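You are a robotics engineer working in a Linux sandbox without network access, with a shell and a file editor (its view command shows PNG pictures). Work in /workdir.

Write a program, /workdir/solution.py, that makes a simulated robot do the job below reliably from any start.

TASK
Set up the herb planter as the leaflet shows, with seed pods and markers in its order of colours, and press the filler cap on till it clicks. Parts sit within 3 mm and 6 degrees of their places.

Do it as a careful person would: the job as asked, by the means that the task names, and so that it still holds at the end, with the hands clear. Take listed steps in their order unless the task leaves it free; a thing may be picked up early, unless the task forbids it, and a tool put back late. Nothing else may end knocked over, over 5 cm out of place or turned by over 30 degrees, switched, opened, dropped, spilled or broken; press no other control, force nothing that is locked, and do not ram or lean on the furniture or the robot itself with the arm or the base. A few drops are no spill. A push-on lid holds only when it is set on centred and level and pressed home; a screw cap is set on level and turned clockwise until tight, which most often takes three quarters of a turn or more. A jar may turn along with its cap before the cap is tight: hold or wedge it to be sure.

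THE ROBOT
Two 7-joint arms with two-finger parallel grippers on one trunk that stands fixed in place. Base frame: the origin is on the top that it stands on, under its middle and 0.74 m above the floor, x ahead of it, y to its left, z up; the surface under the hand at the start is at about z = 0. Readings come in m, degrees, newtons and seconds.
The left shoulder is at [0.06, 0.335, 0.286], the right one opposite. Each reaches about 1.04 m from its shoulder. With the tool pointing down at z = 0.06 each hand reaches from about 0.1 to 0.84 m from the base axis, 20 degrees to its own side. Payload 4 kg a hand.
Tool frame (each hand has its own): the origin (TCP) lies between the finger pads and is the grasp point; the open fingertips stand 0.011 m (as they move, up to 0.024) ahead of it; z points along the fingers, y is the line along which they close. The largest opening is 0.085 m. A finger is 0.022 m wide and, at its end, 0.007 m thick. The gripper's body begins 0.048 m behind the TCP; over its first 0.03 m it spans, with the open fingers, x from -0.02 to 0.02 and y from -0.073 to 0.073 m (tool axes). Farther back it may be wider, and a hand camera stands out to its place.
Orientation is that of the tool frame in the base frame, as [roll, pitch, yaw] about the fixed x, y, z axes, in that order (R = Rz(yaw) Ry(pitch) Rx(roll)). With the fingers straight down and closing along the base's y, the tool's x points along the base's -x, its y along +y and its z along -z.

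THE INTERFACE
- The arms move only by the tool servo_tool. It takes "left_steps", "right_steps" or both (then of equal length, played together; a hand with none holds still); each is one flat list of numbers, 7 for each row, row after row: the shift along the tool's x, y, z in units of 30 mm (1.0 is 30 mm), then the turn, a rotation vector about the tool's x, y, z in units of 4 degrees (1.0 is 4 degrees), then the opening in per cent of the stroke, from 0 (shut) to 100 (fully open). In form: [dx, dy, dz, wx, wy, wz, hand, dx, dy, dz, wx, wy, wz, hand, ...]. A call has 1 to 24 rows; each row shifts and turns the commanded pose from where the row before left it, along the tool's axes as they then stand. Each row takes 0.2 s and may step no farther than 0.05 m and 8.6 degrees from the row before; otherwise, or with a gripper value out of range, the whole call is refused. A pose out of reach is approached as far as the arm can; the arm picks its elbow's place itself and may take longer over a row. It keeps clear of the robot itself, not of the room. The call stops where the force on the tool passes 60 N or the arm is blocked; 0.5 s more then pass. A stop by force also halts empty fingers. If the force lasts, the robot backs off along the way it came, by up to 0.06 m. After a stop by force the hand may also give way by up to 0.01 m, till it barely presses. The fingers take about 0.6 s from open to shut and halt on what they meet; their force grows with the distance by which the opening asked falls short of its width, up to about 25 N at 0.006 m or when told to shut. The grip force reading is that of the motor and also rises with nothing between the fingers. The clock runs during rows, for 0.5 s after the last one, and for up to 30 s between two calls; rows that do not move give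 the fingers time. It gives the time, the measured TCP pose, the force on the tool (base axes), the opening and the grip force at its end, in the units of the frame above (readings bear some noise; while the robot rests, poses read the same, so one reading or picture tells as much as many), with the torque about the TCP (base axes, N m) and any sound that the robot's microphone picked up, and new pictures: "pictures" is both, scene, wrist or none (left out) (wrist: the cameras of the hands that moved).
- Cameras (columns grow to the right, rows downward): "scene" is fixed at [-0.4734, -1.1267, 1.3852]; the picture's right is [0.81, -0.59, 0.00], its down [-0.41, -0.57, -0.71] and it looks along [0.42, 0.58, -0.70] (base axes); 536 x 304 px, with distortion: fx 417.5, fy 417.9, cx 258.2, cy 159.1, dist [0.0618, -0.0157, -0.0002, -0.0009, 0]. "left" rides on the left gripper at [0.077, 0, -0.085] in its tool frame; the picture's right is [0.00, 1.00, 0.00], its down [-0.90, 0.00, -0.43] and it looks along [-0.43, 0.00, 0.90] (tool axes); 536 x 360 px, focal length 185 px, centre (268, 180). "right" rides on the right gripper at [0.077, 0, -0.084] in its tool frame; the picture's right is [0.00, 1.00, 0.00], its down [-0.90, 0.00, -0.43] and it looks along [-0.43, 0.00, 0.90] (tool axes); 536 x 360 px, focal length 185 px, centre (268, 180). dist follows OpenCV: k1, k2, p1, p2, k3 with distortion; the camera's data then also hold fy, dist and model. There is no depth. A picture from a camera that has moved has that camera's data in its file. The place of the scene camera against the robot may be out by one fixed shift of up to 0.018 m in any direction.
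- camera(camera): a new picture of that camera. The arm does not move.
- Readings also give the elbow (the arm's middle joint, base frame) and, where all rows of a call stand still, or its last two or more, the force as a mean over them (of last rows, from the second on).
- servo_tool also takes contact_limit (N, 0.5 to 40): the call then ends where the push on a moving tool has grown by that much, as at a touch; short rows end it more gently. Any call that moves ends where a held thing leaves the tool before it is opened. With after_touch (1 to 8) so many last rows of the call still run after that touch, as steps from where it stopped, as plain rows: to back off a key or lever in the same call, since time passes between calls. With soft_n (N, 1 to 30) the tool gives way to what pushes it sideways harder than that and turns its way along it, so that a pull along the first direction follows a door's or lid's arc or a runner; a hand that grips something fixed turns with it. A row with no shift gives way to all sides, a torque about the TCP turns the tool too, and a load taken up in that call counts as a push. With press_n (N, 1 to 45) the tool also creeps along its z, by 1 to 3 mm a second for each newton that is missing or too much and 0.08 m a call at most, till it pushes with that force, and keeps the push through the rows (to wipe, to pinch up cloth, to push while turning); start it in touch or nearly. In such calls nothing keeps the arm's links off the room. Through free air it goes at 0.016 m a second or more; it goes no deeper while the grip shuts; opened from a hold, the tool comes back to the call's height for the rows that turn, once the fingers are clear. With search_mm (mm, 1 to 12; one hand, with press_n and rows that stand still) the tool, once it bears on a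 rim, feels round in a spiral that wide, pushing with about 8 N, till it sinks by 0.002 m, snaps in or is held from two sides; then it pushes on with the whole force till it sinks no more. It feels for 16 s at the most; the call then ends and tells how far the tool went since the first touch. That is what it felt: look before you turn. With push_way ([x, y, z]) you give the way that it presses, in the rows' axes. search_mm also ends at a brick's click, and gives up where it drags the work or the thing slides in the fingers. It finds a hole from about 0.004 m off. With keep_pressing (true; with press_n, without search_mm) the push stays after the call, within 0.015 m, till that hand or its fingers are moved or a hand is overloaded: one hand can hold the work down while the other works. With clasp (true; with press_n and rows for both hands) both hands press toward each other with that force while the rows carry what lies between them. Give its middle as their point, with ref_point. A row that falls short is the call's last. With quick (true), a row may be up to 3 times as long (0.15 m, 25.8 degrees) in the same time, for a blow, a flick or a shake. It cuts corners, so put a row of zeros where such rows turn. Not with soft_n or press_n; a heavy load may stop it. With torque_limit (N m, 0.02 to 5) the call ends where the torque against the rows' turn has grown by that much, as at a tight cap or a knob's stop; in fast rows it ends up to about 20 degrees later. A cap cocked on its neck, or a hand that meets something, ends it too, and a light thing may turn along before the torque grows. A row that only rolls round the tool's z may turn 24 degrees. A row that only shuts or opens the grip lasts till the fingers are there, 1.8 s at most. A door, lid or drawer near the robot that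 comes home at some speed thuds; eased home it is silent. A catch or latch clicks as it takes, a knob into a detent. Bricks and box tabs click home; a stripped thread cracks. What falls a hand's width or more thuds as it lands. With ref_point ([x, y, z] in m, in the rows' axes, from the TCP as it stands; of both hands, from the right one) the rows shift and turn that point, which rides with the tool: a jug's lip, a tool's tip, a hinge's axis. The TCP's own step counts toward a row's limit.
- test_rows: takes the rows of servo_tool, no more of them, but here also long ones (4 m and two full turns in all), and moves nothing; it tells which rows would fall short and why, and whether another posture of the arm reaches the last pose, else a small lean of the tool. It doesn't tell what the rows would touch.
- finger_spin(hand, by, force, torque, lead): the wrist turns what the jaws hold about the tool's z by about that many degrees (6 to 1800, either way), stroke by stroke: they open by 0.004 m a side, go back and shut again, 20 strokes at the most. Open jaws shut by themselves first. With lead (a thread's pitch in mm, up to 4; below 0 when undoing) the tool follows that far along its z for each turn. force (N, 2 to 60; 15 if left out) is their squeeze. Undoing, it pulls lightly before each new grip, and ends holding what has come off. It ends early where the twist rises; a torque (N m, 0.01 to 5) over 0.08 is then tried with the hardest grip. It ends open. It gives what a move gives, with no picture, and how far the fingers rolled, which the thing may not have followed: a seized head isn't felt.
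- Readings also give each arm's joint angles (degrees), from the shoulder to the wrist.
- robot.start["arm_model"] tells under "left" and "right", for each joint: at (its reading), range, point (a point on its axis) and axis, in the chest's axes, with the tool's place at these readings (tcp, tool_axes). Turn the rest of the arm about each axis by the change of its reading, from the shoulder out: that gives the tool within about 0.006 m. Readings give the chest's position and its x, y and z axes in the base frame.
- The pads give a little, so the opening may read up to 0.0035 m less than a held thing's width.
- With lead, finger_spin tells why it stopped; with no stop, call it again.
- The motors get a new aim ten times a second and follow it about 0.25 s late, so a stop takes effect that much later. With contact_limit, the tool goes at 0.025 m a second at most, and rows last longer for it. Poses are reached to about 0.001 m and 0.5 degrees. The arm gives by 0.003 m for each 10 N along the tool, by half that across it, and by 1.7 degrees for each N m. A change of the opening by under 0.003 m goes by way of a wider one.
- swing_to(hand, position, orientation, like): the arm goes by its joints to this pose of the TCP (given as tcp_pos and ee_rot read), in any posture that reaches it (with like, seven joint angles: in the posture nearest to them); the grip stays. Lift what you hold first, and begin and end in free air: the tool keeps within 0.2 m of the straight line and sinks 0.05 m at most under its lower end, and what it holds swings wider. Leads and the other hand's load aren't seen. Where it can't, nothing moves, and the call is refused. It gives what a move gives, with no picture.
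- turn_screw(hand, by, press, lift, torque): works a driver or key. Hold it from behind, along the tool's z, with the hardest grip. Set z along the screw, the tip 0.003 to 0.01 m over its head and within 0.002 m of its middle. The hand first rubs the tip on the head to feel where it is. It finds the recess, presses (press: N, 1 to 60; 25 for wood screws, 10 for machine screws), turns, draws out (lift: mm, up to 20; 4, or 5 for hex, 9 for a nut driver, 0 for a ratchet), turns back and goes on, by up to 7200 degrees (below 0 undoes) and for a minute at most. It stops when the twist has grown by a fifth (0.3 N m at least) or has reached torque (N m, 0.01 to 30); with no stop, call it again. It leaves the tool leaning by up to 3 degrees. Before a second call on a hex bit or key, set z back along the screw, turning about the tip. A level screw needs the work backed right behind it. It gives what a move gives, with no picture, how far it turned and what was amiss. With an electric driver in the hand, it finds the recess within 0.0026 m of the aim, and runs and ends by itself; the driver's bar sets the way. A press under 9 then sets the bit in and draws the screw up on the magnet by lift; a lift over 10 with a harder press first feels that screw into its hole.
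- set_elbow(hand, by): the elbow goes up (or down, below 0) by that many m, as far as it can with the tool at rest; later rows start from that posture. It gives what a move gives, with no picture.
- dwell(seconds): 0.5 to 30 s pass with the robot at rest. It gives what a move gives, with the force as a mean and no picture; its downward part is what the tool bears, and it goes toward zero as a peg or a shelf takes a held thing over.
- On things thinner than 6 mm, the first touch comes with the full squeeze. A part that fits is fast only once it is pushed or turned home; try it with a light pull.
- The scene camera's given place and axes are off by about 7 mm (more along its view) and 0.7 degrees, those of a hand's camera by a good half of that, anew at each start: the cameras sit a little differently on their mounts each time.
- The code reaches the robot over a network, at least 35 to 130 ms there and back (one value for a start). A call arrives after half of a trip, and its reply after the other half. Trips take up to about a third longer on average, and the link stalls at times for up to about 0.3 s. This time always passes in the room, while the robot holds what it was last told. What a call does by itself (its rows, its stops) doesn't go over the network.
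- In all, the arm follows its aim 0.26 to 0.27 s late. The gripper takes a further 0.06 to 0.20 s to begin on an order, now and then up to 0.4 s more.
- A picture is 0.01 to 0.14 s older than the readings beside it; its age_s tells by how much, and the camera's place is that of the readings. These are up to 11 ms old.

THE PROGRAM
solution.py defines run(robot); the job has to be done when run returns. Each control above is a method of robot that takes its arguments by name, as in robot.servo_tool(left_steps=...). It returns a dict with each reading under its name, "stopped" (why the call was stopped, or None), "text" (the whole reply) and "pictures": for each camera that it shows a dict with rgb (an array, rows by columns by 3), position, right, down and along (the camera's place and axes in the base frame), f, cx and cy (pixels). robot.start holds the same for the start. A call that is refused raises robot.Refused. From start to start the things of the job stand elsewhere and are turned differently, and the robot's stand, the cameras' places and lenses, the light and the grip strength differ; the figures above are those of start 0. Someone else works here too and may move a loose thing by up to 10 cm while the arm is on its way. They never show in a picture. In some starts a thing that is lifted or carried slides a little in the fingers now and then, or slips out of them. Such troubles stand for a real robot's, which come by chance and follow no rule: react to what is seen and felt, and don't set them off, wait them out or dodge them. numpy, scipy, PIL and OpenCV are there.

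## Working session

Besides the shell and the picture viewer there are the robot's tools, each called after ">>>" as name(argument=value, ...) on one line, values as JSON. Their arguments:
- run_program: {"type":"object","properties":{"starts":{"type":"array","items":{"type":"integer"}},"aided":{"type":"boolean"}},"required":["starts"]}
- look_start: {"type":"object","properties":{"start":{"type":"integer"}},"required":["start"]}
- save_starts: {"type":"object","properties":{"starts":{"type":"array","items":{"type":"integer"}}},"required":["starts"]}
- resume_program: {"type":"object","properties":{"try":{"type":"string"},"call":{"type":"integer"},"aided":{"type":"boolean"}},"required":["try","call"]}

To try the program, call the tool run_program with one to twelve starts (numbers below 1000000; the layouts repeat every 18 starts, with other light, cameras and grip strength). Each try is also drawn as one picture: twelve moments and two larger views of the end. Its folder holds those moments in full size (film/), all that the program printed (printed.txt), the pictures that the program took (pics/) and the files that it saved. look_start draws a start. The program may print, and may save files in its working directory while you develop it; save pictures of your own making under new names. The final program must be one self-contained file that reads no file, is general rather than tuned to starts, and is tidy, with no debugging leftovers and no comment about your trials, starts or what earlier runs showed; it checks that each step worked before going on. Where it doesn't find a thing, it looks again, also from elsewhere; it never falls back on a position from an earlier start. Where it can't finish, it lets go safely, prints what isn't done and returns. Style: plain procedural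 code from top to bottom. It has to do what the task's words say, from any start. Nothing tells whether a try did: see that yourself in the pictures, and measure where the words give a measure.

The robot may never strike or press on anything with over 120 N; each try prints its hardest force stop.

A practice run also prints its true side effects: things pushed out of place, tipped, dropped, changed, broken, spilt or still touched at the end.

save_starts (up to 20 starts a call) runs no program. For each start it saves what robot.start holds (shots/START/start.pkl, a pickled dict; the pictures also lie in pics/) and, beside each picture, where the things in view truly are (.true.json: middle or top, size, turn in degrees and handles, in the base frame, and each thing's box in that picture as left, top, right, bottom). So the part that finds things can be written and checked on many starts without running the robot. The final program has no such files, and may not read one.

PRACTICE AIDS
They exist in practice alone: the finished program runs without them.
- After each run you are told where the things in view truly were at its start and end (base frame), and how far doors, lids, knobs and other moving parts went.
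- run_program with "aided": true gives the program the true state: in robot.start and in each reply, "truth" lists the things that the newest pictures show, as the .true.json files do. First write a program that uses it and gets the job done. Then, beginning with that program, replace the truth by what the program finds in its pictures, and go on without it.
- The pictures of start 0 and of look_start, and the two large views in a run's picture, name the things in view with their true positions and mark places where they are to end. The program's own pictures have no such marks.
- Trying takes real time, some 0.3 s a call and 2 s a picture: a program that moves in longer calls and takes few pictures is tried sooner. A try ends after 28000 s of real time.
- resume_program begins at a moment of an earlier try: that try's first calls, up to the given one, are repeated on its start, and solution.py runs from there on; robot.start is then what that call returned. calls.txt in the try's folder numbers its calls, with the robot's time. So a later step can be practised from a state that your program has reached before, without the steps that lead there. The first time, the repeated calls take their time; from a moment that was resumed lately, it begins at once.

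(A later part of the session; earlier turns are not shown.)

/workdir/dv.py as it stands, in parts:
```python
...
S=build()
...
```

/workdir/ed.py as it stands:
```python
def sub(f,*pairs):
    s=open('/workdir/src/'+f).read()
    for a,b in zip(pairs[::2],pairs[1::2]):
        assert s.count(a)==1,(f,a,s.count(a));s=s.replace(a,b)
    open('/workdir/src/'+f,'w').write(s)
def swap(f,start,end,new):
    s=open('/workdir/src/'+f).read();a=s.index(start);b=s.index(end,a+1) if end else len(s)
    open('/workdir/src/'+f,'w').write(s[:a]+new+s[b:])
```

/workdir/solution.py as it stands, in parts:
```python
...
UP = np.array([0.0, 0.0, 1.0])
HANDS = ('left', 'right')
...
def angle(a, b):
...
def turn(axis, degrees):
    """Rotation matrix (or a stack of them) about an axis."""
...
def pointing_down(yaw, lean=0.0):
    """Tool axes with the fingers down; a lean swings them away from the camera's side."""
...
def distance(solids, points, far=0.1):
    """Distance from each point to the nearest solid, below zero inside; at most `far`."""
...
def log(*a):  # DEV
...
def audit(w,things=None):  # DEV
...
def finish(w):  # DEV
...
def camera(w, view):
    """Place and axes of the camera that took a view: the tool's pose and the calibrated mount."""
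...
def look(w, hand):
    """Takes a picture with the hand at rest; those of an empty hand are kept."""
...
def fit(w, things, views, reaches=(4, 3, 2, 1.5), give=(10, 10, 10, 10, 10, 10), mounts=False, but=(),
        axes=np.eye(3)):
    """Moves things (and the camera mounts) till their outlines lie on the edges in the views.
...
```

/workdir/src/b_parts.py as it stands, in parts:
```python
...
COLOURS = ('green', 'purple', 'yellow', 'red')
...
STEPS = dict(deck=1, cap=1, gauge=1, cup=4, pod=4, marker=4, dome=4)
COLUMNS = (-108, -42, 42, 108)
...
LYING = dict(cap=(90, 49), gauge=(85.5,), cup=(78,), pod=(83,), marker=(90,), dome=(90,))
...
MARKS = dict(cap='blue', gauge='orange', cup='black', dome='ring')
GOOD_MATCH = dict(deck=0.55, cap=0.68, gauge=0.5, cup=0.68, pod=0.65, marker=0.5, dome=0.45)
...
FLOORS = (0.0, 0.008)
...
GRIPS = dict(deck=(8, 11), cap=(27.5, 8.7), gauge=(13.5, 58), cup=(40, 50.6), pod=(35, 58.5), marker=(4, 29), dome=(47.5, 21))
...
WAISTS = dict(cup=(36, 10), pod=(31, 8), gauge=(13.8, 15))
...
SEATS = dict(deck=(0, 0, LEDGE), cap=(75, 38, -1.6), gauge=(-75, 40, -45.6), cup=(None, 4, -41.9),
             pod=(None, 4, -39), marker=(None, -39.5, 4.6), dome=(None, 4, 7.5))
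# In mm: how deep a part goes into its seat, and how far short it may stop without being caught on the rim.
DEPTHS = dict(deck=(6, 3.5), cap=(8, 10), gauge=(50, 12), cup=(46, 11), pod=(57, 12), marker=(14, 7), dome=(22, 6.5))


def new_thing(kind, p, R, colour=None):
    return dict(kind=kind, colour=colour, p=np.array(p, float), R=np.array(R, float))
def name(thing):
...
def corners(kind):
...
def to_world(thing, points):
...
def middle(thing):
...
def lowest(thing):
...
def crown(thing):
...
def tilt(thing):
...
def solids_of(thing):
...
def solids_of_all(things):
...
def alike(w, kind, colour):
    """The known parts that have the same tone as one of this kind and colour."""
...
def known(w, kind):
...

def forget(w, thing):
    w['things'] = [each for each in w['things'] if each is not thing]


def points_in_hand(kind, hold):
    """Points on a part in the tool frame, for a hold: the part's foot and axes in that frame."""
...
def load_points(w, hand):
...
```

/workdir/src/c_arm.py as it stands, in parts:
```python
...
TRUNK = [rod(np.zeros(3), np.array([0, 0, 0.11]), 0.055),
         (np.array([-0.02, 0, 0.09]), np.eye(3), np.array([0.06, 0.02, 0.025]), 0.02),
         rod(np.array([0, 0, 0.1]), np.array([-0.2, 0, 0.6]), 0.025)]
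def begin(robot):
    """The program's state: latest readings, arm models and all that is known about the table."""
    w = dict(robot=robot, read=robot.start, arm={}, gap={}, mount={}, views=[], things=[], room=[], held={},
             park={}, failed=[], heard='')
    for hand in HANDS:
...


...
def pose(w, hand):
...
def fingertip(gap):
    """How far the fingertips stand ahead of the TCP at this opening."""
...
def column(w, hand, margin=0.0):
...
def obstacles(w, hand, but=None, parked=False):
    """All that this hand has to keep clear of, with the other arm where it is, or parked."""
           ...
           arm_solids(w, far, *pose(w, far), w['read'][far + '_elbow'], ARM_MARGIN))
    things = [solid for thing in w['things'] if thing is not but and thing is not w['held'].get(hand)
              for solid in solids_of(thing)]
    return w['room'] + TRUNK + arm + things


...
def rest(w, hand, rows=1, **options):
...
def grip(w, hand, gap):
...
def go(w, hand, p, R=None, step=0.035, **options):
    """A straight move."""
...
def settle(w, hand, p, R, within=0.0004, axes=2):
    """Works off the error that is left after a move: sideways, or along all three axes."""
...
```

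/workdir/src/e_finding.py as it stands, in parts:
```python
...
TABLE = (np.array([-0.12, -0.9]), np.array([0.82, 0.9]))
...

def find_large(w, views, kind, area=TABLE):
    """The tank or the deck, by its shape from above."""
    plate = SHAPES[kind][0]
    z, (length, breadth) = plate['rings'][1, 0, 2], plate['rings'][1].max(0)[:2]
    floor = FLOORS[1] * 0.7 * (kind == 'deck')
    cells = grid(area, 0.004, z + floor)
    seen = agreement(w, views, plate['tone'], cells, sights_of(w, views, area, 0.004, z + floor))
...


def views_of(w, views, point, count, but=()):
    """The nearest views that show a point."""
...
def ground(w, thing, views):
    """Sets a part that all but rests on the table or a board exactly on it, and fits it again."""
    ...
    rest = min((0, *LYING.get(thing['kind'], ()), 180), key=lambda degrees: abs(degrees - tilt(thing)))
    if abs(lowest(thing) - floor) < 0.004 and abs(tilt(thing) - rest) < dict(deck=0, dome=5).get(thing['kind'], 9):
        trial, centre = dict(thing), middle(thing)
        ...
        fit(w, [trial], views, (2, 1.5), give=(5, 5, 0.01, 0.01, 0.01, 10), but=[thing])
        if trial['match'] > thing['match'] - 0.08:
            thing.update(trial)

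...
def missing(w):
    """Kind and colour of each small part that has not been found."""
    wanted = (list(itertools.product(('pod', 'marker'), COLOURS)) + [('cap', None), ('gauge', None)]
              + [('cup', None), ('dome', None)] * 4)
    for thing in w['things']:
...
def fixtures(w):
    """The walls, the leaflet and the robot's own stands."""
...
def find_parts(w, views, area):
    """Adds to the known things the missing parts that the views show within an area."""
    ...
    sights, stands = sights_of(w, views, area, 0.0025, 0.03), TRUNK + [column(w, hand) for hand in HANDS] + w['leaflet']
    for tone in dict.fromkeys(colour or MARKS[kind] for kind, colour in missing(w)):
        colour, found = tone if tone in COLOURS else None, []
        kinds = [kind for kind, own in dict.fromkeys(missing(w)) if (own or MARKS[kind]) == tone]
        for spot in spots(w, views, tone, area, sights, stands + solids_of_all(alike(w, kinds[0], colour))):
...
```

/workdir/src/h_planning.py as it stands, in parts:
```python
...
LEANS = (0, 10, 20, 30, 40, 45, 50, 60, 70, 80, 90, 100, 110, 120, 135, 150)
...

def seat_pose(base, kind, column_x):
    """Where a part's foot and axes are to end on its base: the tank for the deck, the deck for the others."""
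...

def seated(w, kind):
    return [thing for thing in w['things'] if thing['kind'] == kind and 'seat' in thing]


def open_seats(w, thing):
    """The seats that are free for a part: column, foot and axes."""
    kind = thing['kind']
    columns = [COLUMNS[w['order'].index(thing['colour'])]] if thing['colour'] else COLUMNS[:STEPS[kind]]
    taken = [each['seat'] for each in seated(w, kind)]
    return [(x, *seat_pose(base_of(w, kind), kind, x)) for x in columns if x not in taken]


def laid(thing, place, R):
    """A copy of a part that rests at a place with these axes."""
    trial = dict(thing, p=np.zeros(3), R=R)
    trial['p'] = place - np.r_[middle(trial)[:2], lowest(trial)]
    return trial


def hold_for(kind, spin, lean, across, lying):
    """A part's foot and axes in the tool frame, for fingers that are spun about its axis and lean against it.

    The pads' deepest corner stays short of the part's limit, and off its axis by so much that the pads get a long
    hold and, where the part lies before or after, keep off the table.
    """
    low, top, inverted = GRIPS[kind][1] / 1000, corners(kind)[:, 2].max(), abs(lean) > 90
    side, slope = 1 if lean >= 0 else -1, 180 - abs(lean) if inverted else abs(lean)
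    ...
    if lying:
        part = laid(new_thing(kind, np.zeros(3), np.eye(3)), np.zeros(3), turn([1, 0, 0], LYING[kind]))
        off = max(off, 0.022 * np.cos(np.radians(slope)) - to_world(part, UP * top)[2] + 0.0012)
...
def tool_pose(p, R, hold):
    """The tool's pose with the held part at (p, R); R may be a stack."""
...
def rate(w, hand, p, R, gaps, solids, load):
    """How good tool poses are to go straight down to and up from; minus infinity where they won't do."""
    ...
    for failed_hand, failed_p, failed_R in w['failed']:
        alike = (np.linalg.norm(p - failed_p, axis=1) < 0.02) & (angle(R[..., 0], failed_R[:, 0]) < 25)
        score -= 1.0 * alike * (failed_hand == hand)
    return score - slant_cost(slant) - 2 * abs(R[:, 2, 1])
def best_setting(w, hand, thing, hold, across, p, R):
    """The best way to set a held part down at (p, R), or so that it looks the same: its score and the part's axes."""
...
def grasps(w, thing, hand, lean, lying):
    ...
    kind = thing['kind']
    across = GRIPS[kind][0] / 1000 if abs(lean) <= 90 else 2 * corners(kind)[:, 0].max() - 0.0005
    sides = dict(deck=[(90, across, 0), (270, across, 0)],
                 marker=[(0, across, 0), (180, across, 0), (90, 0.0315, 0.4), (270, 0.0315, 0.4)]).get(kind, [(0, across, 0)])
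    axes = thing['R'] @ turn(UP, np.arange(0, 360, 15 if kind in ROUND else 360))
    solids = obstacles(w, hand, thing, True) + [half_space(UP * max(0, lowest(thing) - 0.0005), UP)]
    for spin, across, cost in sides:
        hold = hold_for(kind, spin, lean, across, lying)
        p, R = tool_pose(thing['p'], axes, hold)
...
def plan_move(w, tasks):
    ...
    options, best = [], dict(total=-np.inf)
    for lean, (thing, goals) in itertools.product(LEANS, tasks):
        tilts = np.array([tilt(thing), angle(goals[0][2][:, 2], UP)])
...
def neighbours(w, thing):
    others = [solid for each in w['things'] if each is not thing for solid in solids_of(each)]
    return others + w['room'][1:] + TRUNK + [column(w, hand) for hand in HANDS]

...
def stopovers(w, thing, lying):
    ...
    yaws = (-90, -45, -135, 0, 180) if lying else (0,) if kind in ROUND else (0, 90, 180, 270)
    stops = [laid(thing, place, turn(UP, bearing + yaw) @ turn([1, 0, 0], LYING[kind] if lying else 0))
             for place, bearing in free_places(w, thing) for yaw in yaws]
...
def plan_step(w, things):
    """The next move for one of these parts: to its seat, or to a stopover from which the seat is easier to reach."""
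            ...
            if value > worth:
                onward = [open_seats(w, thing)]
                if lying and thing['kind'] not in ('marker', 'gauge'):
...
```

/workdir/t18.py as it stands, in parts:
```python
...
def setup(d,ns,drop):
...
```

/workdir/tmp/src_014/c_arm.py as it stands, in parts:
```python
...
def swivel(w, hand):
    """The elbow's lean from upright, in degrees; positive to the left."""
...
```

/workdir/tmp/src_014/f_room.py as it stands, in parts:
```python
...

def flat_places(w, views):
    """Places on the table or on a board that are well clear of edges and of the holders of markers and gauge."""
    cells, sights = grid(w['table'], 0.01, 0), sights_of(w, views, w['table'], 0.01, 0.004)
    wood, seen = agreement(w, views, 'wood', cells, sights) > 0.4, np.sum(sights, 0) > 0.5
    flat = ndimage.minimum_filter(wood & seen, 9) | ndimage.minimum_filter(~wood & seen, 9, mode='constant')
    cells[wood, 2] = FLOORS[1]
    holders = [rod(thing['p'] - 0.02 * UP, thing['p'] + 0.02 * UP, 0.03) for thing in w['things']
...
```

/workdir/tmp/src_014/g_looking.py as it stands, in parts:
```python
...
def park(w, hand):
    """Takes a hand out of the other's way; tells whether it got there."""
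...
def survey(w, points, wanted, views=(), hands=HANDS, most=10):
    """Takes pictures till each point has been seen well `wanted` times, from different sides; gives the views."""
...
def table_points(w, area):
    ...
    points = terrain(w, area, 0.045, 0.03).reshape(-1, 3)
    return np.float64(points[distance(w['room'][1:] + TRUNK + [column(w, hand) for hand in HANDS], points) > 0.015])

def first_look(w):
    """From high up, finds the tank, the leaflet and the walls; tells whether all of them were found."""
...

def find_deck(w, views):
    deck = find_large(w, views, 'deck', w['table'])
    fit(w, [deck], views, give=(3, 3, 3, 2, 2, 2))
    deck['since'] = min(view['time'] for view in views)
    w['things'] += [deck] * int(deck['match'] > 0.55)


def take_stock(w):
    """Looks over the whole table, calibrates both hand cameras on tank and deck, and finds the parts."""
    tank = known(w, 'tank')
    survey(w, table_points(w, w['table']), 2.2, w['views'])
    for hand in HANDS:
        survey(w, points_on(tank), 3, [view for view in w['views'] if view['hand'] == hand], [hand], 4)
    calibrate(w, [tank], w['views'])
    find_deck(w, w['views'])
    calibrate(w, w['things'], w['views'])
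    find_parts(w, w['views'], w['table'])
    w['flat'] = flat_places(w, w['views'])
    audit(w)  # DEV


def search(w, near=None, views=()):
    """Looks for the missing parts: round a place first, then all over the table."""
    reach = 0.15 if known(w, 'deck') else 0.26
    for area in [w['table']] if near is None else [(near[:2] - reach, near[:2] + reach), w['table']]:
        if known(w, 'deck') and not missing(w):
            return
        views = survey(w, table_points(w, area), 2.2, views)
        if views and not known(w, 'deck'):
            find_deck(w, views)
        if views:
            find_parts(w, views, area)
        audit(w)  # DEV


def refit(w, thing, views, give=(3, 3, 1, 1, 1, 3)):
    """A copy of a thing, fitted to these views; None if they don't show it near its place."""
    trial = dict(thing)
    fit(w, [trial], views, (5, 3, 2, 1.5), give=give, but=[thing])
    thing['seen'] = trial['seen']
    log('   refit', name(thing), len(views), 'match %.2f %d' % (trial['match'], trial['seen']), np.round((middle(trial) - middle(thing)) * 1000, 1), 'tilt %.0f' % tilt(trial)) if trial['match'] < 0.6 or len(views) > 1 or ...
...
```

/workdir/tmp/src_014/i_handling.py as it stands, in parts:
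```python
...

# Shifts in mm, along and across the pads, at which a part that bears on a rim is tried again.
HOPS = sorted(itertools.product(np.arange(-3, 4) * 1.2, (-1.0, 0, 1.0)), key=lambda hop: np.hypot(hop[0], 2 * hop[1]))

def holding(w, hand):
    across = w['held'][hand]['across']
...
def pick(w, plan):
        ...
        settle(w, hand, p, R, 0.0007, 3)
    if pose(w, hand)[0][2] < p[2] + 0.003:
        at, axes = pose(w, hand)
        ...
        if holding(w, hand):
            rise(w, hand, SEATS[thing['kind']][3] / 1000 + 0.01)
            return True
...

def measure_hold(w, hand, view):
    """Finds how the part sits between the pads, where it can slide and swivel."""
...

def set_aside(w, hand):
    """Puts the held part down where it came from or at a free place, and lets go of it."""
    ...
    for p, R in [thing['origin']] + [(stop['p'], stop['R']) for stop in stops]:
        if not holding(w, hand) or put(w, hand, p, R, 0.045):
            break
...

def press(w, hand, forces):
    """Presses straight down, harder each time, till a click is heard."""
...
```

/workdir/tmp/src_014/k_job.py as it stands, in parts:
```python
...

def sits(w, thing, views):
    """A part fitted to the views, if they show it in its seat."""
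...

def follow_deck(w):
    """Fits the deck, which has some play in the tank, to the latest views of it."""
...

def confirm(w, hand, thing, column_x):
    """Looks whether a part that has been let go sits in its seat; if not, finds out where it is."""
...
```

```bash
cd /workdir && cat > e1.py <<'EOF'
from ed import *
# parts: seats
sub('b_parts.py', """DEPTHS = dict(deck=(6, 3.5), cap=(8, 10), gauge=(50, 12), cup=(46, 11), pod=(57, 12), marker=(14, 7), dome=(22, 6.5))
""", """DEPTHS = dict(deck=(6, 3.5), cap=(8, 10), gauge=(50, 12), cup=(46, 11), pod=(57, 12), marker=(14, 7), dome=(22, 6.5))
# In mm: the spacing, along and across the deck, of the places at which a part that is caught on a rim is tried.
HOPS = dict(deck=(1.5, 1.5), cap=(1.5, 1.5), gauge=(1.1, 1.1), cup=(3, 3), pod=(3, 3), marker=(1.5, 0.8), dome=(2, 2))
""", """def forget(w, thing):""", """def seated(w, kind):
    return [thing for thing in w['things'] if thing['kind'] == kind and 'seat' in thing]


def seat_pose(w, kind, column_x):
    \"\"\"Where a part's foot and axes are to end: on the tank for the deck, on the deck for the others.\"\"\"
    base, (x, y, z) = known(w, 'tank' if kind == 'deck' else 'deck'), SEATS[kind]
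    return to_world(base, np.divide([column_x if x is None else x, y, z], 1000)), base['R'].copy()


def free_columns(w, kind):
    return [x for x in COLUMNS[:STEPS[kind]] if all(thing['seat'] != x for thing in seated(w, kind))]


def belongs(w, thing, column_x):
    return not thing['colour'] or w['order'][COLUMNS.index(column_x)] == thing['colour']


def forget(w, thing):""")
swap('h_planning.py', 'def seat_pose', 'def laid', '''def open_seats(w, thing):
    """The seats that are free for a part, with no fallen part on them: column, foot and axes."""
    kind = thing['kind']
    fallen = solids_of_all(each for each in w['things'] if each['kind'] == kind and 'seat' not in each and each is not thing)
    seats = [(x, *seat_pose(w, kind, x)) for x in free_columns(w, kind) if belongs(w, thing, x)]
    return [(x, p, R) for x, p, R in seats
            if distance(fallen, points_in_hand(kind, (p, R)) + np.outer([0, 0.015, 0.03], UP)[:, None]).min() > 0.002]


''')
sub('h_planning.py', "def hold_for(kind, spin, lean, across, lying):", "def hold_for(kind, spin, lean, across, low, lying):",
"""stays short of the part's limit, and off""", """stays `low` above the foot, and off""",
"low, top, inverted = GRIPS[kind][1] / 1000, corners(kind)[:, 2].max(), abs(lean) > 90", "top, inverted = corners(kind)[:, 2].max(), abs(lean) > 90",
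"turn([1, 0, 0], LYING[kind]))", "turn([1, 0, 0], LYING[kind][0]))",
"LYING[kind] if lying else 0", "LYING[kind][0] if lying else 0",
"""        alike = (np.linalg.norm(p - failed_p""", """        similar = (np.linalg.norm(p - failed_p""", "1.0 * alike *", "1.0 * similar *",
"""    across = GRIPS[kind][0] / 1000 if abs(lean) <= 90 else 2 * corners(kind)[:, 0].max() - 0.0005
    sides = dict(deck=[(90, across, 0), (270, across, 0)],
                 marker=[(0, across, 0), (180, across, 0), (90, 0.0315, 0.4), (270, 0.0315, 0.4)]).get(kind, [(0, across, 0)])
""", """    across, low = np.divide(GRIPS[kind], 1000)
    across = across if abs(lean) <= 90 else 2 * corners(kind)[:, 0].max() - 0.0005
    sides = [(spin, across, low, 0) for spin in dict(deck=(90, 270), marker=(0, 180)).get(kind, (0,))]
    if kind == 'marker':
        sides += [(spin, 0.0315, low, 0.4) for spin in (90, 270)]
    if kind in WAISTS and abs(tilt(thing) - 90) < 45 and 70 <= abs(lean) <= 90:
        sides.append((0, *np.divide(WAISTS[kind], 1000), 0.3))
""", """    for spin, across, cost in sides:
        hold = hold_for(kind, spin, lean, across, lying)""", """    for spin, across, low, cost in sides:
        hold = hold_for(kind, spin, lean, across, low, lying)""",
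"itertools.product(LEANS, tasks):", "itertools.product(LEANS, (task for task in tasks if task[1])):",
"""    others = [solid for each in w['things'] if each is not thing for solid in solids_of(each)]
    return others + w['room'][1:] + TRUNK + [column(w, hand) for hand in HANDS]""", """    return solids_of_all(each for each in w['things'] if each is not thing) + fixtures(w)""",
"onward = [open_seats(w, thing)]", "onward = [[(x, *seat_pose(w, thing['kind'], x)) for x in free_columns(w, thing['kind']) if belongs(w, thing, x)]]")
sub('c_arm.py', """    things = [solid for thing in w['things'] if thing is not but and thing is not w['held'].get(hand)
              for solid in solids_of(thing)]
""", """    things = solids_of_all(thing for thing in w['things'] if thing is not but and thing is not w['held'].get(hand))
""", "park={}, failed=[], heard='')", "park={}, failed=[], heard='', step='deck', lost=0, clicked=False)")
sub('e_finding.py', """    if abs(lowest(thing) - floor) < 0.004 and abs(tilt(thing) - rest) < dict(deck=0, dome=5).get(thing['kind'], 9):""",
"""    sunk = lowest(thing) < -0.001
    if (sunk or abs(lowest(thing) - floor) < 0.004) and abs(tilt(thing) - rest) < dict(deck=0, dome=5).get(thing['kind'], 9):""",
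"if trial['match'] > thing['match'] - 0.08:", "if trial['match'] > thing['match'] - 0.08 or sunk:",
'''def find_large(w, views, kind, area=TABLE):
    """The tank or the deck, by its shape from above."""''', '''def find_large(w, views, kind, area=TABLE, floor=0.0):
    """The tank or the deck, by its shape from above, for a foot at about this height."""''',
"""    floor = FLOORS[1] * 0.7 * (kind == 'deck')
""", "")
sub('f_room.py', "\n\n\n\n\ndef flat_places", "\n\n\ndef flat_places")
sub('g_looking.py', "distance(w['room'][1:] + TRUNK + [column(w, hand) for hand in HANDS], points)", "distance(fixtures(w), points)")
swap('g_looking.py', 'def find_deck', None, '''def find_deck(w, views):
    """Adds the deck to the known things if the views show it: on a board, or else askew or on top of the tank."""
    trials = []
    for floor in (0.7 * FLOORS[1], 0.064, 0.035):
        deck = find_large(w, views, 'deck', w['table'], floor)
        if floor > FLOORS[1]:
            fit(w, [deck], views, (10, 8, 6, 5, 4, 3), give=(10, 10, 10, 10, 10, 5))
        fit(w, [deck], views, give=(3, 3, 3, 2, 2, 2))
        trials.append(dict(deck, since=min(view['time'] for view in views)))
        if deck['match'] > 0.7:
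            break
    deck = max(trials, key=lambda trial: trial['match'])
    w['things'] += [deck] * int(deck['match'] > GOOD_MATCH['deck'])


def refit(w, thing, views, give=(3, 3, 1, 1, 1, 3)):
    """A copy of a thing, fitted to these views; None if they don't show it near its place."""
    trial = dict(thing)
    fit(w, [trial], views, (5, 3, 2, 1.5), give=give, but=[thing])
    thing['seen'] = trial['seen']
    log('   refit', name(thing), len(views), 'match %.2f %d' % (trial['match'], trial['seen']), np.round((middle(trial) - middle(thing)) * 1000, 1), 'tilt %.0f' % tilt(trial)) if trial['match'] < 0.6 or len(views) > 1 or 'seat' in thing else 0  # DEV
    near = np.linalg.norm(middle(trial) - middle(thing)) < 0.008
    return trial if near and trial['match'] > (0.35 if thing['kind'] == 'dome' else 0.45) else None


def sits(w, thing, views):
    """Whether the views show a part, given at its seat, within the limits of that place."""
    found = refit(w, thing, views, (3, 3, 2, 2, 2, 3))
    return bool(found and np.linalg.norm(middle(found) - middle(thing)) < 0.003
                and tilt(found) < (1.2 if thing['kind'] == 'deck' else 5))


def find_seated(w, views):
    """Adds missing parts of the present step that have fallen into a seat; in another colour's they count as loose."""
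    kind = w['step']
    for column_x in free_columns(w, kind):
        for colour in {own for each, own in missing(w) if each == kind}:
            trial = dict(new_thing(kind, *seat_pose(w, kind, column_x), colour), since=views[0]['time'])
            near = views_of(w, views, crown(trial), 4)
            fit(w, [trial], near, (3, 2, 1.5), give=(1, 1, 1, 1, 1, 2))
            vacant = distance(solids_of_all(alike(w, kind, colour)), middle(trial)) > 0
            if vacant and trial['match'] > GOOD_MATCH[kind]:
                placed = dict(trial, **dict(zip('pR', seat_pose(w, kind, column_x))), seat=column_x)
                w['things'].append(placed if belongs(w, trial, column_x) and sits(w, placed, near) else trial)
                log('IN A SEAT', name(trial), column_x, 'seat' in w['things'][-1])  # DEV
                break


def search(w, near=None, views=()):
    """Looks for the parts that are newly missing: round a place first, then all over the table, from ever more sides."""
    reach = 0.15 if known(w, 'deck') else 0.26
    areas = [] if near is None else [(near[:2] - reach, near[:2] + reach)]
    for area, wanted in itertools.product(areas + [w['table']], (2.2, 4.4)):
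        if len(missing(w)) <= w['lost']:
            break
        views = survey(w, table_points(w, area), wanted, views)
        if views:
            find_seated(w, views)
            if not known(w, 'deck'):
                find_deck(w, views)
            find_parts(w, views, area)
        audit(w)  # DEV
    w['lost'] = len(missing(w))


def take_stock(w):
    """Looks over the whole table, calibrates both hand cameras on tank and deck, and finds the parts."""
    tank = known(w, 'tank')
    survey(w, table_points(w, w['table']), 2.2, w['views'])
    for hand in HANDS:
        survey(w, points_on(tank), 3, [view for view in w['views'] if view['hand'] == hand], [hand], 4)
    calibrate(w, [tank], w['views'])
    find_deck(w, w['views'])
    calibrate(w, w['things'], w['views'])
    find_parts(w, w['views'], w['table'])
    audit(w)  # DEV
    search(w, None, w['views'])
    w['flat'] = flat_places(w, w['views'])


def look_again(w, things):
    """Takes a closer look at parts that seem to have moved, and searches for those that have."""
    now, before = w['read']['t'], list(w['things'])
    views = survey(w, np.concatenate([points_on(thing) for thing in things]), 2, most=3)
    gone = []
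    for thing in things:
        found = refit(w, thing, views_of(w, views, crown(thing), 4, [thing]), (4, 4, 3, 5, 5, 5))
        if found and found['match'] > GOOD_MATCH[thing['kind']]:
            thing.update(found, since=now, examined=True)
            ground(w, thing, views)
        else:
            gone.append(thing)
            log('GONE', name(thing), thing['p'])  # DEV
    for thing in gone:
        forget(w, thing)
    if gone:
        search(w, gone[0]['p'], views)
    for thing in w['things']:
        if not any(thing is old for old in before):
            thing['examined'] = True


def check_parts(w, view, target):
    """Fits the target anew in a view; gives the parts near it, itself included, that aren't as they were."""
    doubtful = []
    for thing in w['things']:
        if thing['kind'] == 'tank' or 'seat' in thing or np.linalg.norm(thing['p'] - target['p']) > 0.2:
            continue
        found = refit(w, thing, [view])
        clear = thing['seen'] > 25 and np.linalg.norm(camera(w, view)[0] - thing['p']) < 0.32
        if found and thing is target:
            if np.linalg.norm(middle(found) - middle(thing)) > 0.003:
                thing['since'] = view['time']
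            recent = [each for each in w['views'] if each['time'] >= thing['since']]
            views = views_of(w, recent, crown(thing), 4, [thing]) or [view]
            thing.update(p=found['p'], R=found['R'])
            fit(w, [thing], views, (2, 1.5), give=(3, 3, 2, 2, 2, 3))
            ground(w, thing, views)
            found = thing.get('examined') or thing['match'] > GOOD_MATCH[thing['kind']]
        if not found and (clear or thing is target):
            doubtful.append(thing)
            log('DOUBT', name(thing), thing['p'], '%.2f' % thing['match'])  # DEV
    return doubtful
''')
sub('e_finding.py', '''    """Kind and colour of each small part that has not been found."""
    wanted = (list(itertools.product(('pod', 'marker'), COLOURS)) + [('cap', None), ('gauge', None)]
''', '''    """Kind and colour of each part that has not been found."""
    wanted = (list(itertools.product(('pod', 'marker'), COLOURS)) + [('deck', None), ('cap', None), ('gauge', None)]
''', """    for tone in dict.fromkeys(colour or MARKS[kind] for kind, colour in missing(w)):""",
"""    for tone in dict.fromkeys(colour or MARKS[kind] for kind, colour in missing(w) if kind != 'deck'):""",
"(own or MARKS[kind]) == tone", "(own or MARKS.get(kind)) == tone")

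swap('i_handling.py', '# Shifts in mm', 'def holding', '')
sub('i_handling.py', "SEATS[thing['kind']][3] / 1000 + 0.01", "DEPTHS[thing['kind']][0] / 1000 + 0.01",
    "if pose(w, hand)[0][2] < p[2] + 0.003:", "if pose(w, hand)[0][2] < p[2] + 0.0035:")
swap('i_handling.py', 'def measure_hold', 'def set_aside', '''def measure_hold(w, hand, view, suspicious):
    """Finds how the part sits between the pads: mostly it only slides along the fingers, but it can also swivel."""
    thing, (p, R) = w['held'][hand], view['tool']

    def attempt(give, hold, x=0.0, z=0.0, swivel=0.0):
        swung = R @ turn([0, 1, 0], swivel)
        trial = dict(thing, p=p + R @ [x, 0, z] + swung @ hold[0], R=swung @ hold[1])
        fit(w, [trial], [view], (4, 3, 2, 1.5), give=give, but=[thing], axes=R)
        return trial

    def best_of(give, starts):
        return max((attempt(give, *start) for start in starts), key=lambda trial: trial['match'])
    slid = best_of((0.01, 0.01, 3, 0.01, 0.01, 0.01), [(thing['first_hold'], 0, z) for z in (0, 0.003, 0.007)])
    starts = [(thing['hold'], 0, (slid['p'] - p) @ R[:, 2] - thing['hold'][0][2])]
    if slid['match'] < 0.55:
        starts += itertools.product([thing['hold']], (-0.005, 0, 0.005), (0, 0.005, 0.01), (-12, 0, 12))
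    free = best_of((2, 0.2, 2, 0.3, 3, 0.3), starts)
    differs = np.linalg.norm(middle(free) - middle(slid)) > 0.0035 or angle(free['R'][:, 2], slid['R'][:, 2]) > 6
    best = free if (suspicious or differs) and free['match'] > slid['match'] + 0.1 * (not suspicious) else slid
    thing.update(p=p + R @ thing['hold'][0], R=R @ thing['hold'][1])
    log('  hold', name(thing), 'match %.2f %d' % (best['match'], best['seen']), 'shift', np.round(R.T @ (best['p'] - thing['p']) * 1000, 1), np.round(Rotation.from_matrix(R.T @ best['R'] @ thing['R'].T @ R).as_rotvec(degrees=True), 1), 'slid %.2f free %.2f' % (slid['match'], free['match']), np.round(R.T @ (free['p'] - thing['p']) * 1000, 1), round(angle(free['R'][:, 2], slid['R'][:, 2]), 1))  # DEV
    audit(w, [thing, slid, free])  # DEV
    if best['match'] > 0.4:
        thing.update(p=best['p'], R=best['R'], hold=(R.T @ (best['p'] - p), R.T @ best['R']))


def lower(w, hand, p, R, short):
    """Goes down till the part bears, and hops about where that is on a rim; tells whether it came down to p."""
    hops = np.array(list(itertools.product(range(-4, 5), repeat=2))) * HOPS[w['held'][hand]['kind']]
    for hop in sorted((hop for hop in hops if np.hypot(*hop) < 3.25), key=lambda hop: np.hypot(*hop)):
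        aim = p + known(w, 'tank')['R'][:, :2] @ hop / 1000
        settle(w, hand, aim, R)
        go(w, hand, aim - UP * 0.008, R, step=0.003, contact_limit=4)
        at = pose(w, hand)[0]
        log('  lower', np.round(hop, 1), np.round((at - p) * 1000, 1))  # DEV
        if not holding(w, hand) or at[2] < p[2] + short:
            return holding(w, hand)
        go(w, hand, at + UP * 0.003, R)
    return False


def put(w, hand, p, R, depth=45, short=12):
    """Brings the held part over the pose (p, R) and lowers it there, `depth` mm deep into its seat."""
    thing, caught = w['held'][hand], False
    for _ in range(3):
        score, axes = best_setting(w, hand, thing, thing['hold'], thing['across'], p, R)
        log('PUT', name(thing), 'score %.1f' % score, p)  # DEV
        if score == -np.inf or not holding(w, hand):
            return False
        at, to = tool_pose(p, axes, thing['hold'])
        if hover(w, hand, at, to, load_points(w, hand)) and holding(w, hand):
            measure_hold(w, hand, look(w, hand), caught)
            at, to = tool_pose(p, axes, thing['hold'])
            if rate(w, hand, at[None], to[None], [thing['across']] * 2, obstacles(w, hand), None)[0] == -np.inf:
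                continue
            go(w, hand, np.r_[at[:2], pose(w, hand)[0][2]], to, step=0.012)
            go(w, hand, at + UP * (depth + 4) / 1000, to, step=0.012)
            if holding(w, hand) and lower(w, hand, at, to, short / 1000):
                thing.update(p=p, R=axes, since=w['read']['t'])
                return True
            caught = True
            rise(w, hand, depth / 1000)
        w['failed'].append((hand, at, to))
    return False


''')
sub('i_handling.py', "put(w, hand, p, R, 0.045):", "put(w, hand, p, R):")
swap('i_handling.py', 'def press(', None, '''def press(w, hand, tries):
    """Presses straight down till a click is heard; each try is a force and how widely to feel about."""
    for force, feel in tries:
        if not w['clicked'] and (hand not in w['held'] or holding(w, hand)):
            rest(w, hand, 6, press_n=force, push_way=(-pose(w, hand)[1][2]).tolist(), **dict(search_mm=feel) if feel else {})
            w['clicked'] = 'snap' in w['heard']


def press_with_fingertips(w, cap):
    """Presses on a cap that lies in its seat with shut fingers."""
    R = pointing_down(np.arange(0, 360, 15))
    p = crown(cap) - R[..., 2] * fingertip(0)
    scores = {hand: rate(w, hand, p, R, (0, 0), obstacles(w, hand, cap, True), None) for hand in HANDS}
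    hand = max(HANDS, key=lambda hand: scores[hand].max())
    p, R = p[scores[hand].argmax()], R[scores[hand].argmax()]
    log('FINGERTIPS', hand, scores[hand].max())  # DEV
    if scores[hand].max() > -np.inf and hover(w, hand, p, R, None):
        grip(w, hand, 0)
        go(w, hand, p + UP * 0.012, R, step=0.012)
        settle(w, hand, p, R)
        go(w, hand, p - UP * 0.003, R, step=0.003, contact_limit=3)
        press(w, hand, ((16, 0), (24, 0), (34, 0)))
        rise(w, hand)
    w['failed'].append((hand, p, R))
''')
swap('k_job.py', 'def sits', 'def follow_deck', '')
swap('k_job.py', 'def confirm', None, '''def inspect(w, things, views):
    """Looks whether parts that count as seated are; finds out where those are that aren't."""
    doubtful = [thing for thing in things if not views or not sits(w, thing, views)]
    if doubtful:
        views = survey(w, np.concatenate([points_on(thing) for thing in doubtful]), 3, views, most=2 + len(doubtful))
    amiss = [thing for thing in doubtful if not sits(w, thing, views_of(w, views, crown(thing), 4, [thing]))]
    audit(w, things)  # DEV
    for thing in amiss:
        log('NOT SEATED', name(thing))  # DEV
        del thing['seat']
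    if amiss:
        look_again(w, amiss)
    if seated(w, 'deck'):
        follow_deck(w)


def carry_out(w, plan):
    """Takes one part to its seat or to a stopover."""
    hand, thing, (column_x, p, R) = plan['hand'], plan['thing'], plan['goal']
    if not pick(w, plan):
        return
    w['heard'], thing['moves'] = '', thing.get('moves', 0) + 1
    placed = put(w, hand, p, R, *() if column_x is None else DEPTHS[thing['kind']])
    if placed and column_x is not None:
        if thing['kind'] == 'cap':
            press(w, hand, ((14, 0), (17, 4), (20, 0)))
        let_go(w, hand)
        thing['seat'] = column_x
        open_wide(w, hand, *pose(w, hand))
        grip(w, hand, w['gap'][hand])
        if not (thing['kind'] == 'cap' and w['clicked']):
            inspect(w, [thing], [] if thing['kind'] == 'deck' else [look(w, hand)])
    elif placed:
        let_go(w, hand)
    elif holding(w, hand):
        log('PUT FAILED, held')  # DEV
        set_aside(w, hand)
        look_again(w, [thing])
    else:
        log('PUT FAILED, lost')  # DEV
        let_go(w, hand)
        forget(w, thing)
        search(w, pose(w, hand)[0])


def is_done(w, kind):
    return len(seated(w, kind)) == STEPS[kind] and (kind != 'cap' or w['clicked'])


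def do_step(w, kind):
    """Installs all parts of one kind; tells whether they are all in place."""
    w['step'], in_vain = kind, 0
    for _ in range(4 * STEPS[kind] + 10):
        loose = [thing for thing in w['things'] if thing['kind'] == kind and 'seat' not in thing]
        if is_done(w, kind) or in_vain > 3:
            break
        plan = plan_step(w, loose)
        in_vain = 0 if plan else in_vain + 1
        if plan:
            carry_out(w, plan)
        elif loose:
            log('NO PLAN', kind)  # DEV
            look_again(w, loose)
        elif kind == 'cap' and seated(w, kind):
            press_with_fingertips(w, known(w, kind))
            if not w['clicked']:
                del known(w, kind)['seat']
                look_again(w, [known(w, kind)])
        else:
            w['lost'], in_vain = len(missing(w)) - 1, in_vain + 1
            search(w)
    return is_done(w, kind)


def set_up(w):
    if not first_look(w):
        print('The planter, its leaflet or the walls round them were not found.')
        return
    w['order'] = colour_order(w)
    if not w['order']:
        print('The order of colours could not be read from the leaflet.')
        return
    take_stock(w)
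    for kind in STEPS:
        if not do_step(w, kind):
            log('STEP FAILED', kind)  # DEV
            if kind != 'deck': continue  # DEV
            return
        if STEPS[kind] > 1:
            inspect(w, seated(w, kind), [])
            if not do_step(w, kind):
                return


def run(robot):
    w = begin(robot)
    try:
        set_up(w)
    except robot.Refused as refusal:
        print('A move was refused:', refusal)
    for hand in HANDS:
        if hand in w['held']:
            set_aside(w, hand)
        park(w, hand)
    undone = [f'{count - len(seated(w, kind))} x {kind}' for kind, count in STEPS.items() if len(seated(w, kind)) < count]
    undone += ['click of the cap'] * (not w['clicked'])
    print('Not done: ' + ', '.join(undone) if undone else 'The planter is set up.')
    finish(w)  # DEV
''')
EOF
python e1.py && python build.py && python -m pyflakes solution.py; export OMP_NUM_THREADS=1; (python t6.py 0 1 2 3 4 5 6 7 8 > tmp/o1.txt 2>&1 &) ; sleep 2; python t6.py 9 10 11 12 13 14 15 16 17 2>&1 | cut -c1-400; sleep 20; cut -c1-400 tmp/o1.txt
```

```text
1862 lines
9 t 5 44 [ 0.378  0.632 -0.632] med 0.5 missing [] low [('yellow marker', 0.68), ('dome', 0.64), ('dome', 0.62), ('dome', 0.61), ('dome', 0.6)] []
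10 t 4 65 [ 0.377  0.632 -0.636] med 0.8 missing [] low [('green marker', 0.68), ('yellow pod', 0.62), ('yellow marker', 0.54), ('red marker', 0.66), ('gauge', 0.62), ('cup', 0.66), ('dome', 0.68), ('dome', 0.66), ('dome', 0.63), ('dome', 0.6)] [('yellow marker', [0.262, 0.571, 0.03], 0, [-1.8, 3.1, -5.2], 2), ('red marker', [0.402, 0.571, 0.03], 0, [-1.1, -1.7, 3.2], 5)]
11 t 9 46 [ 0.378  0.632 -0.632] med 0.6 missing [] low [('yellow marker', 0.65), ('gauge', 0.68), ('dome', 0.58), ('dome', 0.55)] [('dome', [0.609, -0.56, 0.02], 0, [-1.5, 0.5, 3.2], 3), ('yellow marker', [0.262, 0.171, 0.03], 0, [0.4, -0.0, 2.8], 3)]
12 t 5 55 [ 0.378  0.632 -0.636] med 0.8 missing [('cup', None)] low [('dome', 0.66), ('dome', 0.63), ('dome', 0.6)] [('cup', [0.645, -0.54, 0.03], 0, [-198.8, 136.2, 7.7], 0)]
13 t 5 46 [ 0.376  0.632 -0.636] med 1.0 missing [] low [('yellow marker', 0.64), ('gauge', 0.55), ('dome', 0.65), ('dome', 0.63)] [('cup', [0.273, -0.221, 0.038], 0, [0.4, -0.1, -2.8], 1)]
14 t 5 49 [ 0.378  0.632 -0.636] med 0.8 missing [] low [('gauge', 0.67), ('dome', 0.68), ('dome', 0.68), ('dome', 0.61), ('dome', 0.51)] []
15 t 5 41 [ 0.375  0.632 -0.636] med 0.5 missing [] low [('dome', 0.65), ('dome', 0.62), ('dome', 0.61)] [('dome', [0.157, -0.364, 0.026], 17, [0.1, 0.0, 3.3], 15), ('dome', [0.388, -0.574, 0.024], 10, [-0.4, 0.1, 2.5], 9), ('yellow marker', [0.193, 0.247, 0.03], 0, [0.0, 0.4, -0.0], 5)]
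Traceback (most recent call last):
  File "/workdir/t6.py", line 5, in <module>
    w=loadcal(k);tank=w['things'][0];V=w['views'];t0=time.time()
  File "/workdir/dv.py", line 48, in loadcal
    w=world(k);w['mount'],w['things']=pickle.load(open(f'/workdir/tmp/cal{k}.pkl','rb'))
                                                  ~~~~^^^^^^^^^^^^^^^^^^^^^^^^^^^^^^^^^
FileNotFoundError: [Errno 2] No such file or directory: '/workdir/tmp/cal16.pkl'
python3.13: No module named pyflakes
```

```bash
cd /workdir && sleep 45; cut -c1-400 tmp/o1.txt; export OMP_NUM_THREADS=1; cat > t22.py <<'EOF'
from t18 import *
for d,ns,spot in [('014_start9',range(1,36),[.194,.277,.014]),('014_start9',(39,40,41),[.194,.277,.014]),('014_start9',range(46,52),[.1524,.0987,.01]),('014_start9',range(58,65),[.41,-.2,.075]),
   ('014_start0',range(89,95),[.42,.27,.01]),('014_start0',range(110,115),[.277,-.131,.09]),('014_start1',range(99,104),[.406,-.63,.038])]:
    spot=np.array(spot);w,V=setup(d,list(ns),spot);V=[v for v in V if v['gap']>0.07];print(d,ns,S.missing(w));n=len(w['things']);t0=time.time()
    S.find_parts(w,V,(spot[:2]-0.15,spot[:2]+0.15))
    print('->',[(S.name(t),np.round(S.middle(t),4).tolist(),round(S.tilt(t)),round(float(t['match']),2)) for t in w['things'][n:]],round(time.time()-t0));print('   truth',[(t['name'],t['centre'],t['tilt']) for t in V[-1]['truth'] or [] if np.linalg.norm(t['centre']-spot)<0.04])
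EOF
python t22.py 2>&1 | cut -c1-250
```

```text
014_start9 range(1, 36) [('cap', None)]
spots blue [0.98]
   spot [0.1915 0.2795 0.008 ] [0.    0.008] ('cap', 0.86, 210, 49)
-> [('cap', [0.1952, 0.2768, 0.0135], 49, 0.85)] 3
   truth []
014_start9 (39, 40, 41) [('cap', None)]
spots blue [0.91]
   spot [0.194  0.2795 0.008 ] [0.    0.008] ('cap', 0.87, 140, 50)
-> [('cap', [0.1955, 0.277, 0.0134], 49, 0.87)] 2
   truth []
014_start9 range(46, 52) [('cap', None)]
spots blue [0.95]
   spot [0.1524 0.0987 0.008 ] [0.] ('cap', 0.73, 264, 175)
-> [('cap', [0.1534, 0.0988, 0.0103], 180, 0.72)] 3
   truth []
014_start9 range(58, 65) [('cap', None)]
spots blue [0.95 0.35]
   spot [ 0.41   -0.2     0.0728] [0.0648] ('cap', 0.84, 316, 178)
-> [('cap', [0.4101, -0.1997, 0.0751], 180, 0.77)] 3
   truth []
014_start0 range(89, 95) [('marker', 'red')]
spots red [0.92]
   spot [0.38  0.3   0.008] [0.008] ('red marker', 0.82, 118, 90)
-> [('red marker', [0.381, 0.2959, 0.0104], 90, 0.83)] 2
   truth []
014_start0 range(110, 115) [('marker', 'red')]
spots red [0.9  0.89 0.46]
   spot [ 0.3345 -0.1285  0.1028] [0.0648] ('red marker', 0.44, 7, 89)
   spot [ 0.267  -0.126   0.0848] [0.0648] ('red marker', 0.34, 250, 2)
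   spot [ 0.2345 -0.146   0.038 ] [0.] ('red marker', 0.22, 107, 12)
-> [] 5
   truth []
014_start1 range(99, 104) [('dome', None)]
spots ring [0.6]
   spot [ 0.406 -0.63   0.036] [0.] ('dome', 0.6, 704, 180)
-> [('dome', [0.4059, -0.6301, 0.0212], 180, 0.6)] 3
   truth [('sprouting dome', [0.406, -0.63, 0.02], 180)]
```

```bash
cd /workdir && sleep 30; cut -c1-400 tmp/o1.txt; pgrep -f t6.py
```

```text
0 t 4 36 [ 0.376  0.632 -0.632] med 0.6 missing [] low [('yellow marker', 0.66)] []
1 t 6 51 [ 0.377  0.632 -0.632] med 0.7 missing [] low [('yellow marker', 0.66), ('gauge', 0.69), ('dome', 0.58), ('dome', 0.54), ('dome', 0.54)] [('dome', [0.329, -0.624, 0.024], 10, [-0.3, 1.1, 3.2], 7)]
2 t 5 60 [ 0.377  0.632 -0.632] med 0.8 missing [] low [('yellow marker', 0.68), ('gauge', 0.68), ('dome', 0.57), ('dome', 0.54)] [('dome', [0.36, -0.615, 0.025], 13, [-0.9, 0.8, 2.6], 10)]
3 t 5 44 [ 0.378  0.632 -0.632] med 0.7 missing [] low [('yellow marker', 0.69), ('dome', 0.67), ('dome', 0.65), ('dome', 0.63)] []
4 t 7 49 [ 0.377  0.632 -0.632] med 0.9 missing [] low [('yellow marker', 0.66), ('dome', 0.61), ('dome', 0.6), ('dome', 0.53)] [('green marker', [0.301, 0.192, 0.03], 0, [-1.7, -1.3, 1.3], 5)]
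5 t 6 48 [ 0.378  0.632 -0.636] med 0.7 missing [] low [('green pod', 0.69), ('gauge', 0.65), ('dome', 0.68), ('dome', 0.62)] []
6 t 6 56 [ 0.373  0.632 -0.632] med 0.5 missing [] low [('yellow marker', 0.64), ('dome', 0.69), ('dome', 0.63), ('dome', 0.56)] []
7 t 5 55 [ 0.374  0.632 -0.632] med 0.7 missing [] low [('yellow pod', 0.68), ('yellow marker', 0.61), ('gauge', 0.69), ('dome', 0.61), ('dome', 0.6), ('dome', 0.58)] []
8 t 5 52 [ 0.377  0.632 -0.632] med 0.8 missing [] low [('yellow marker', 0.66), ('dome', 0.57), ('dome', 0.48)] [('dome', [0.653, -0.603, 0.02], 0, [-1.2, 0.8, 3.6], 1)]
```

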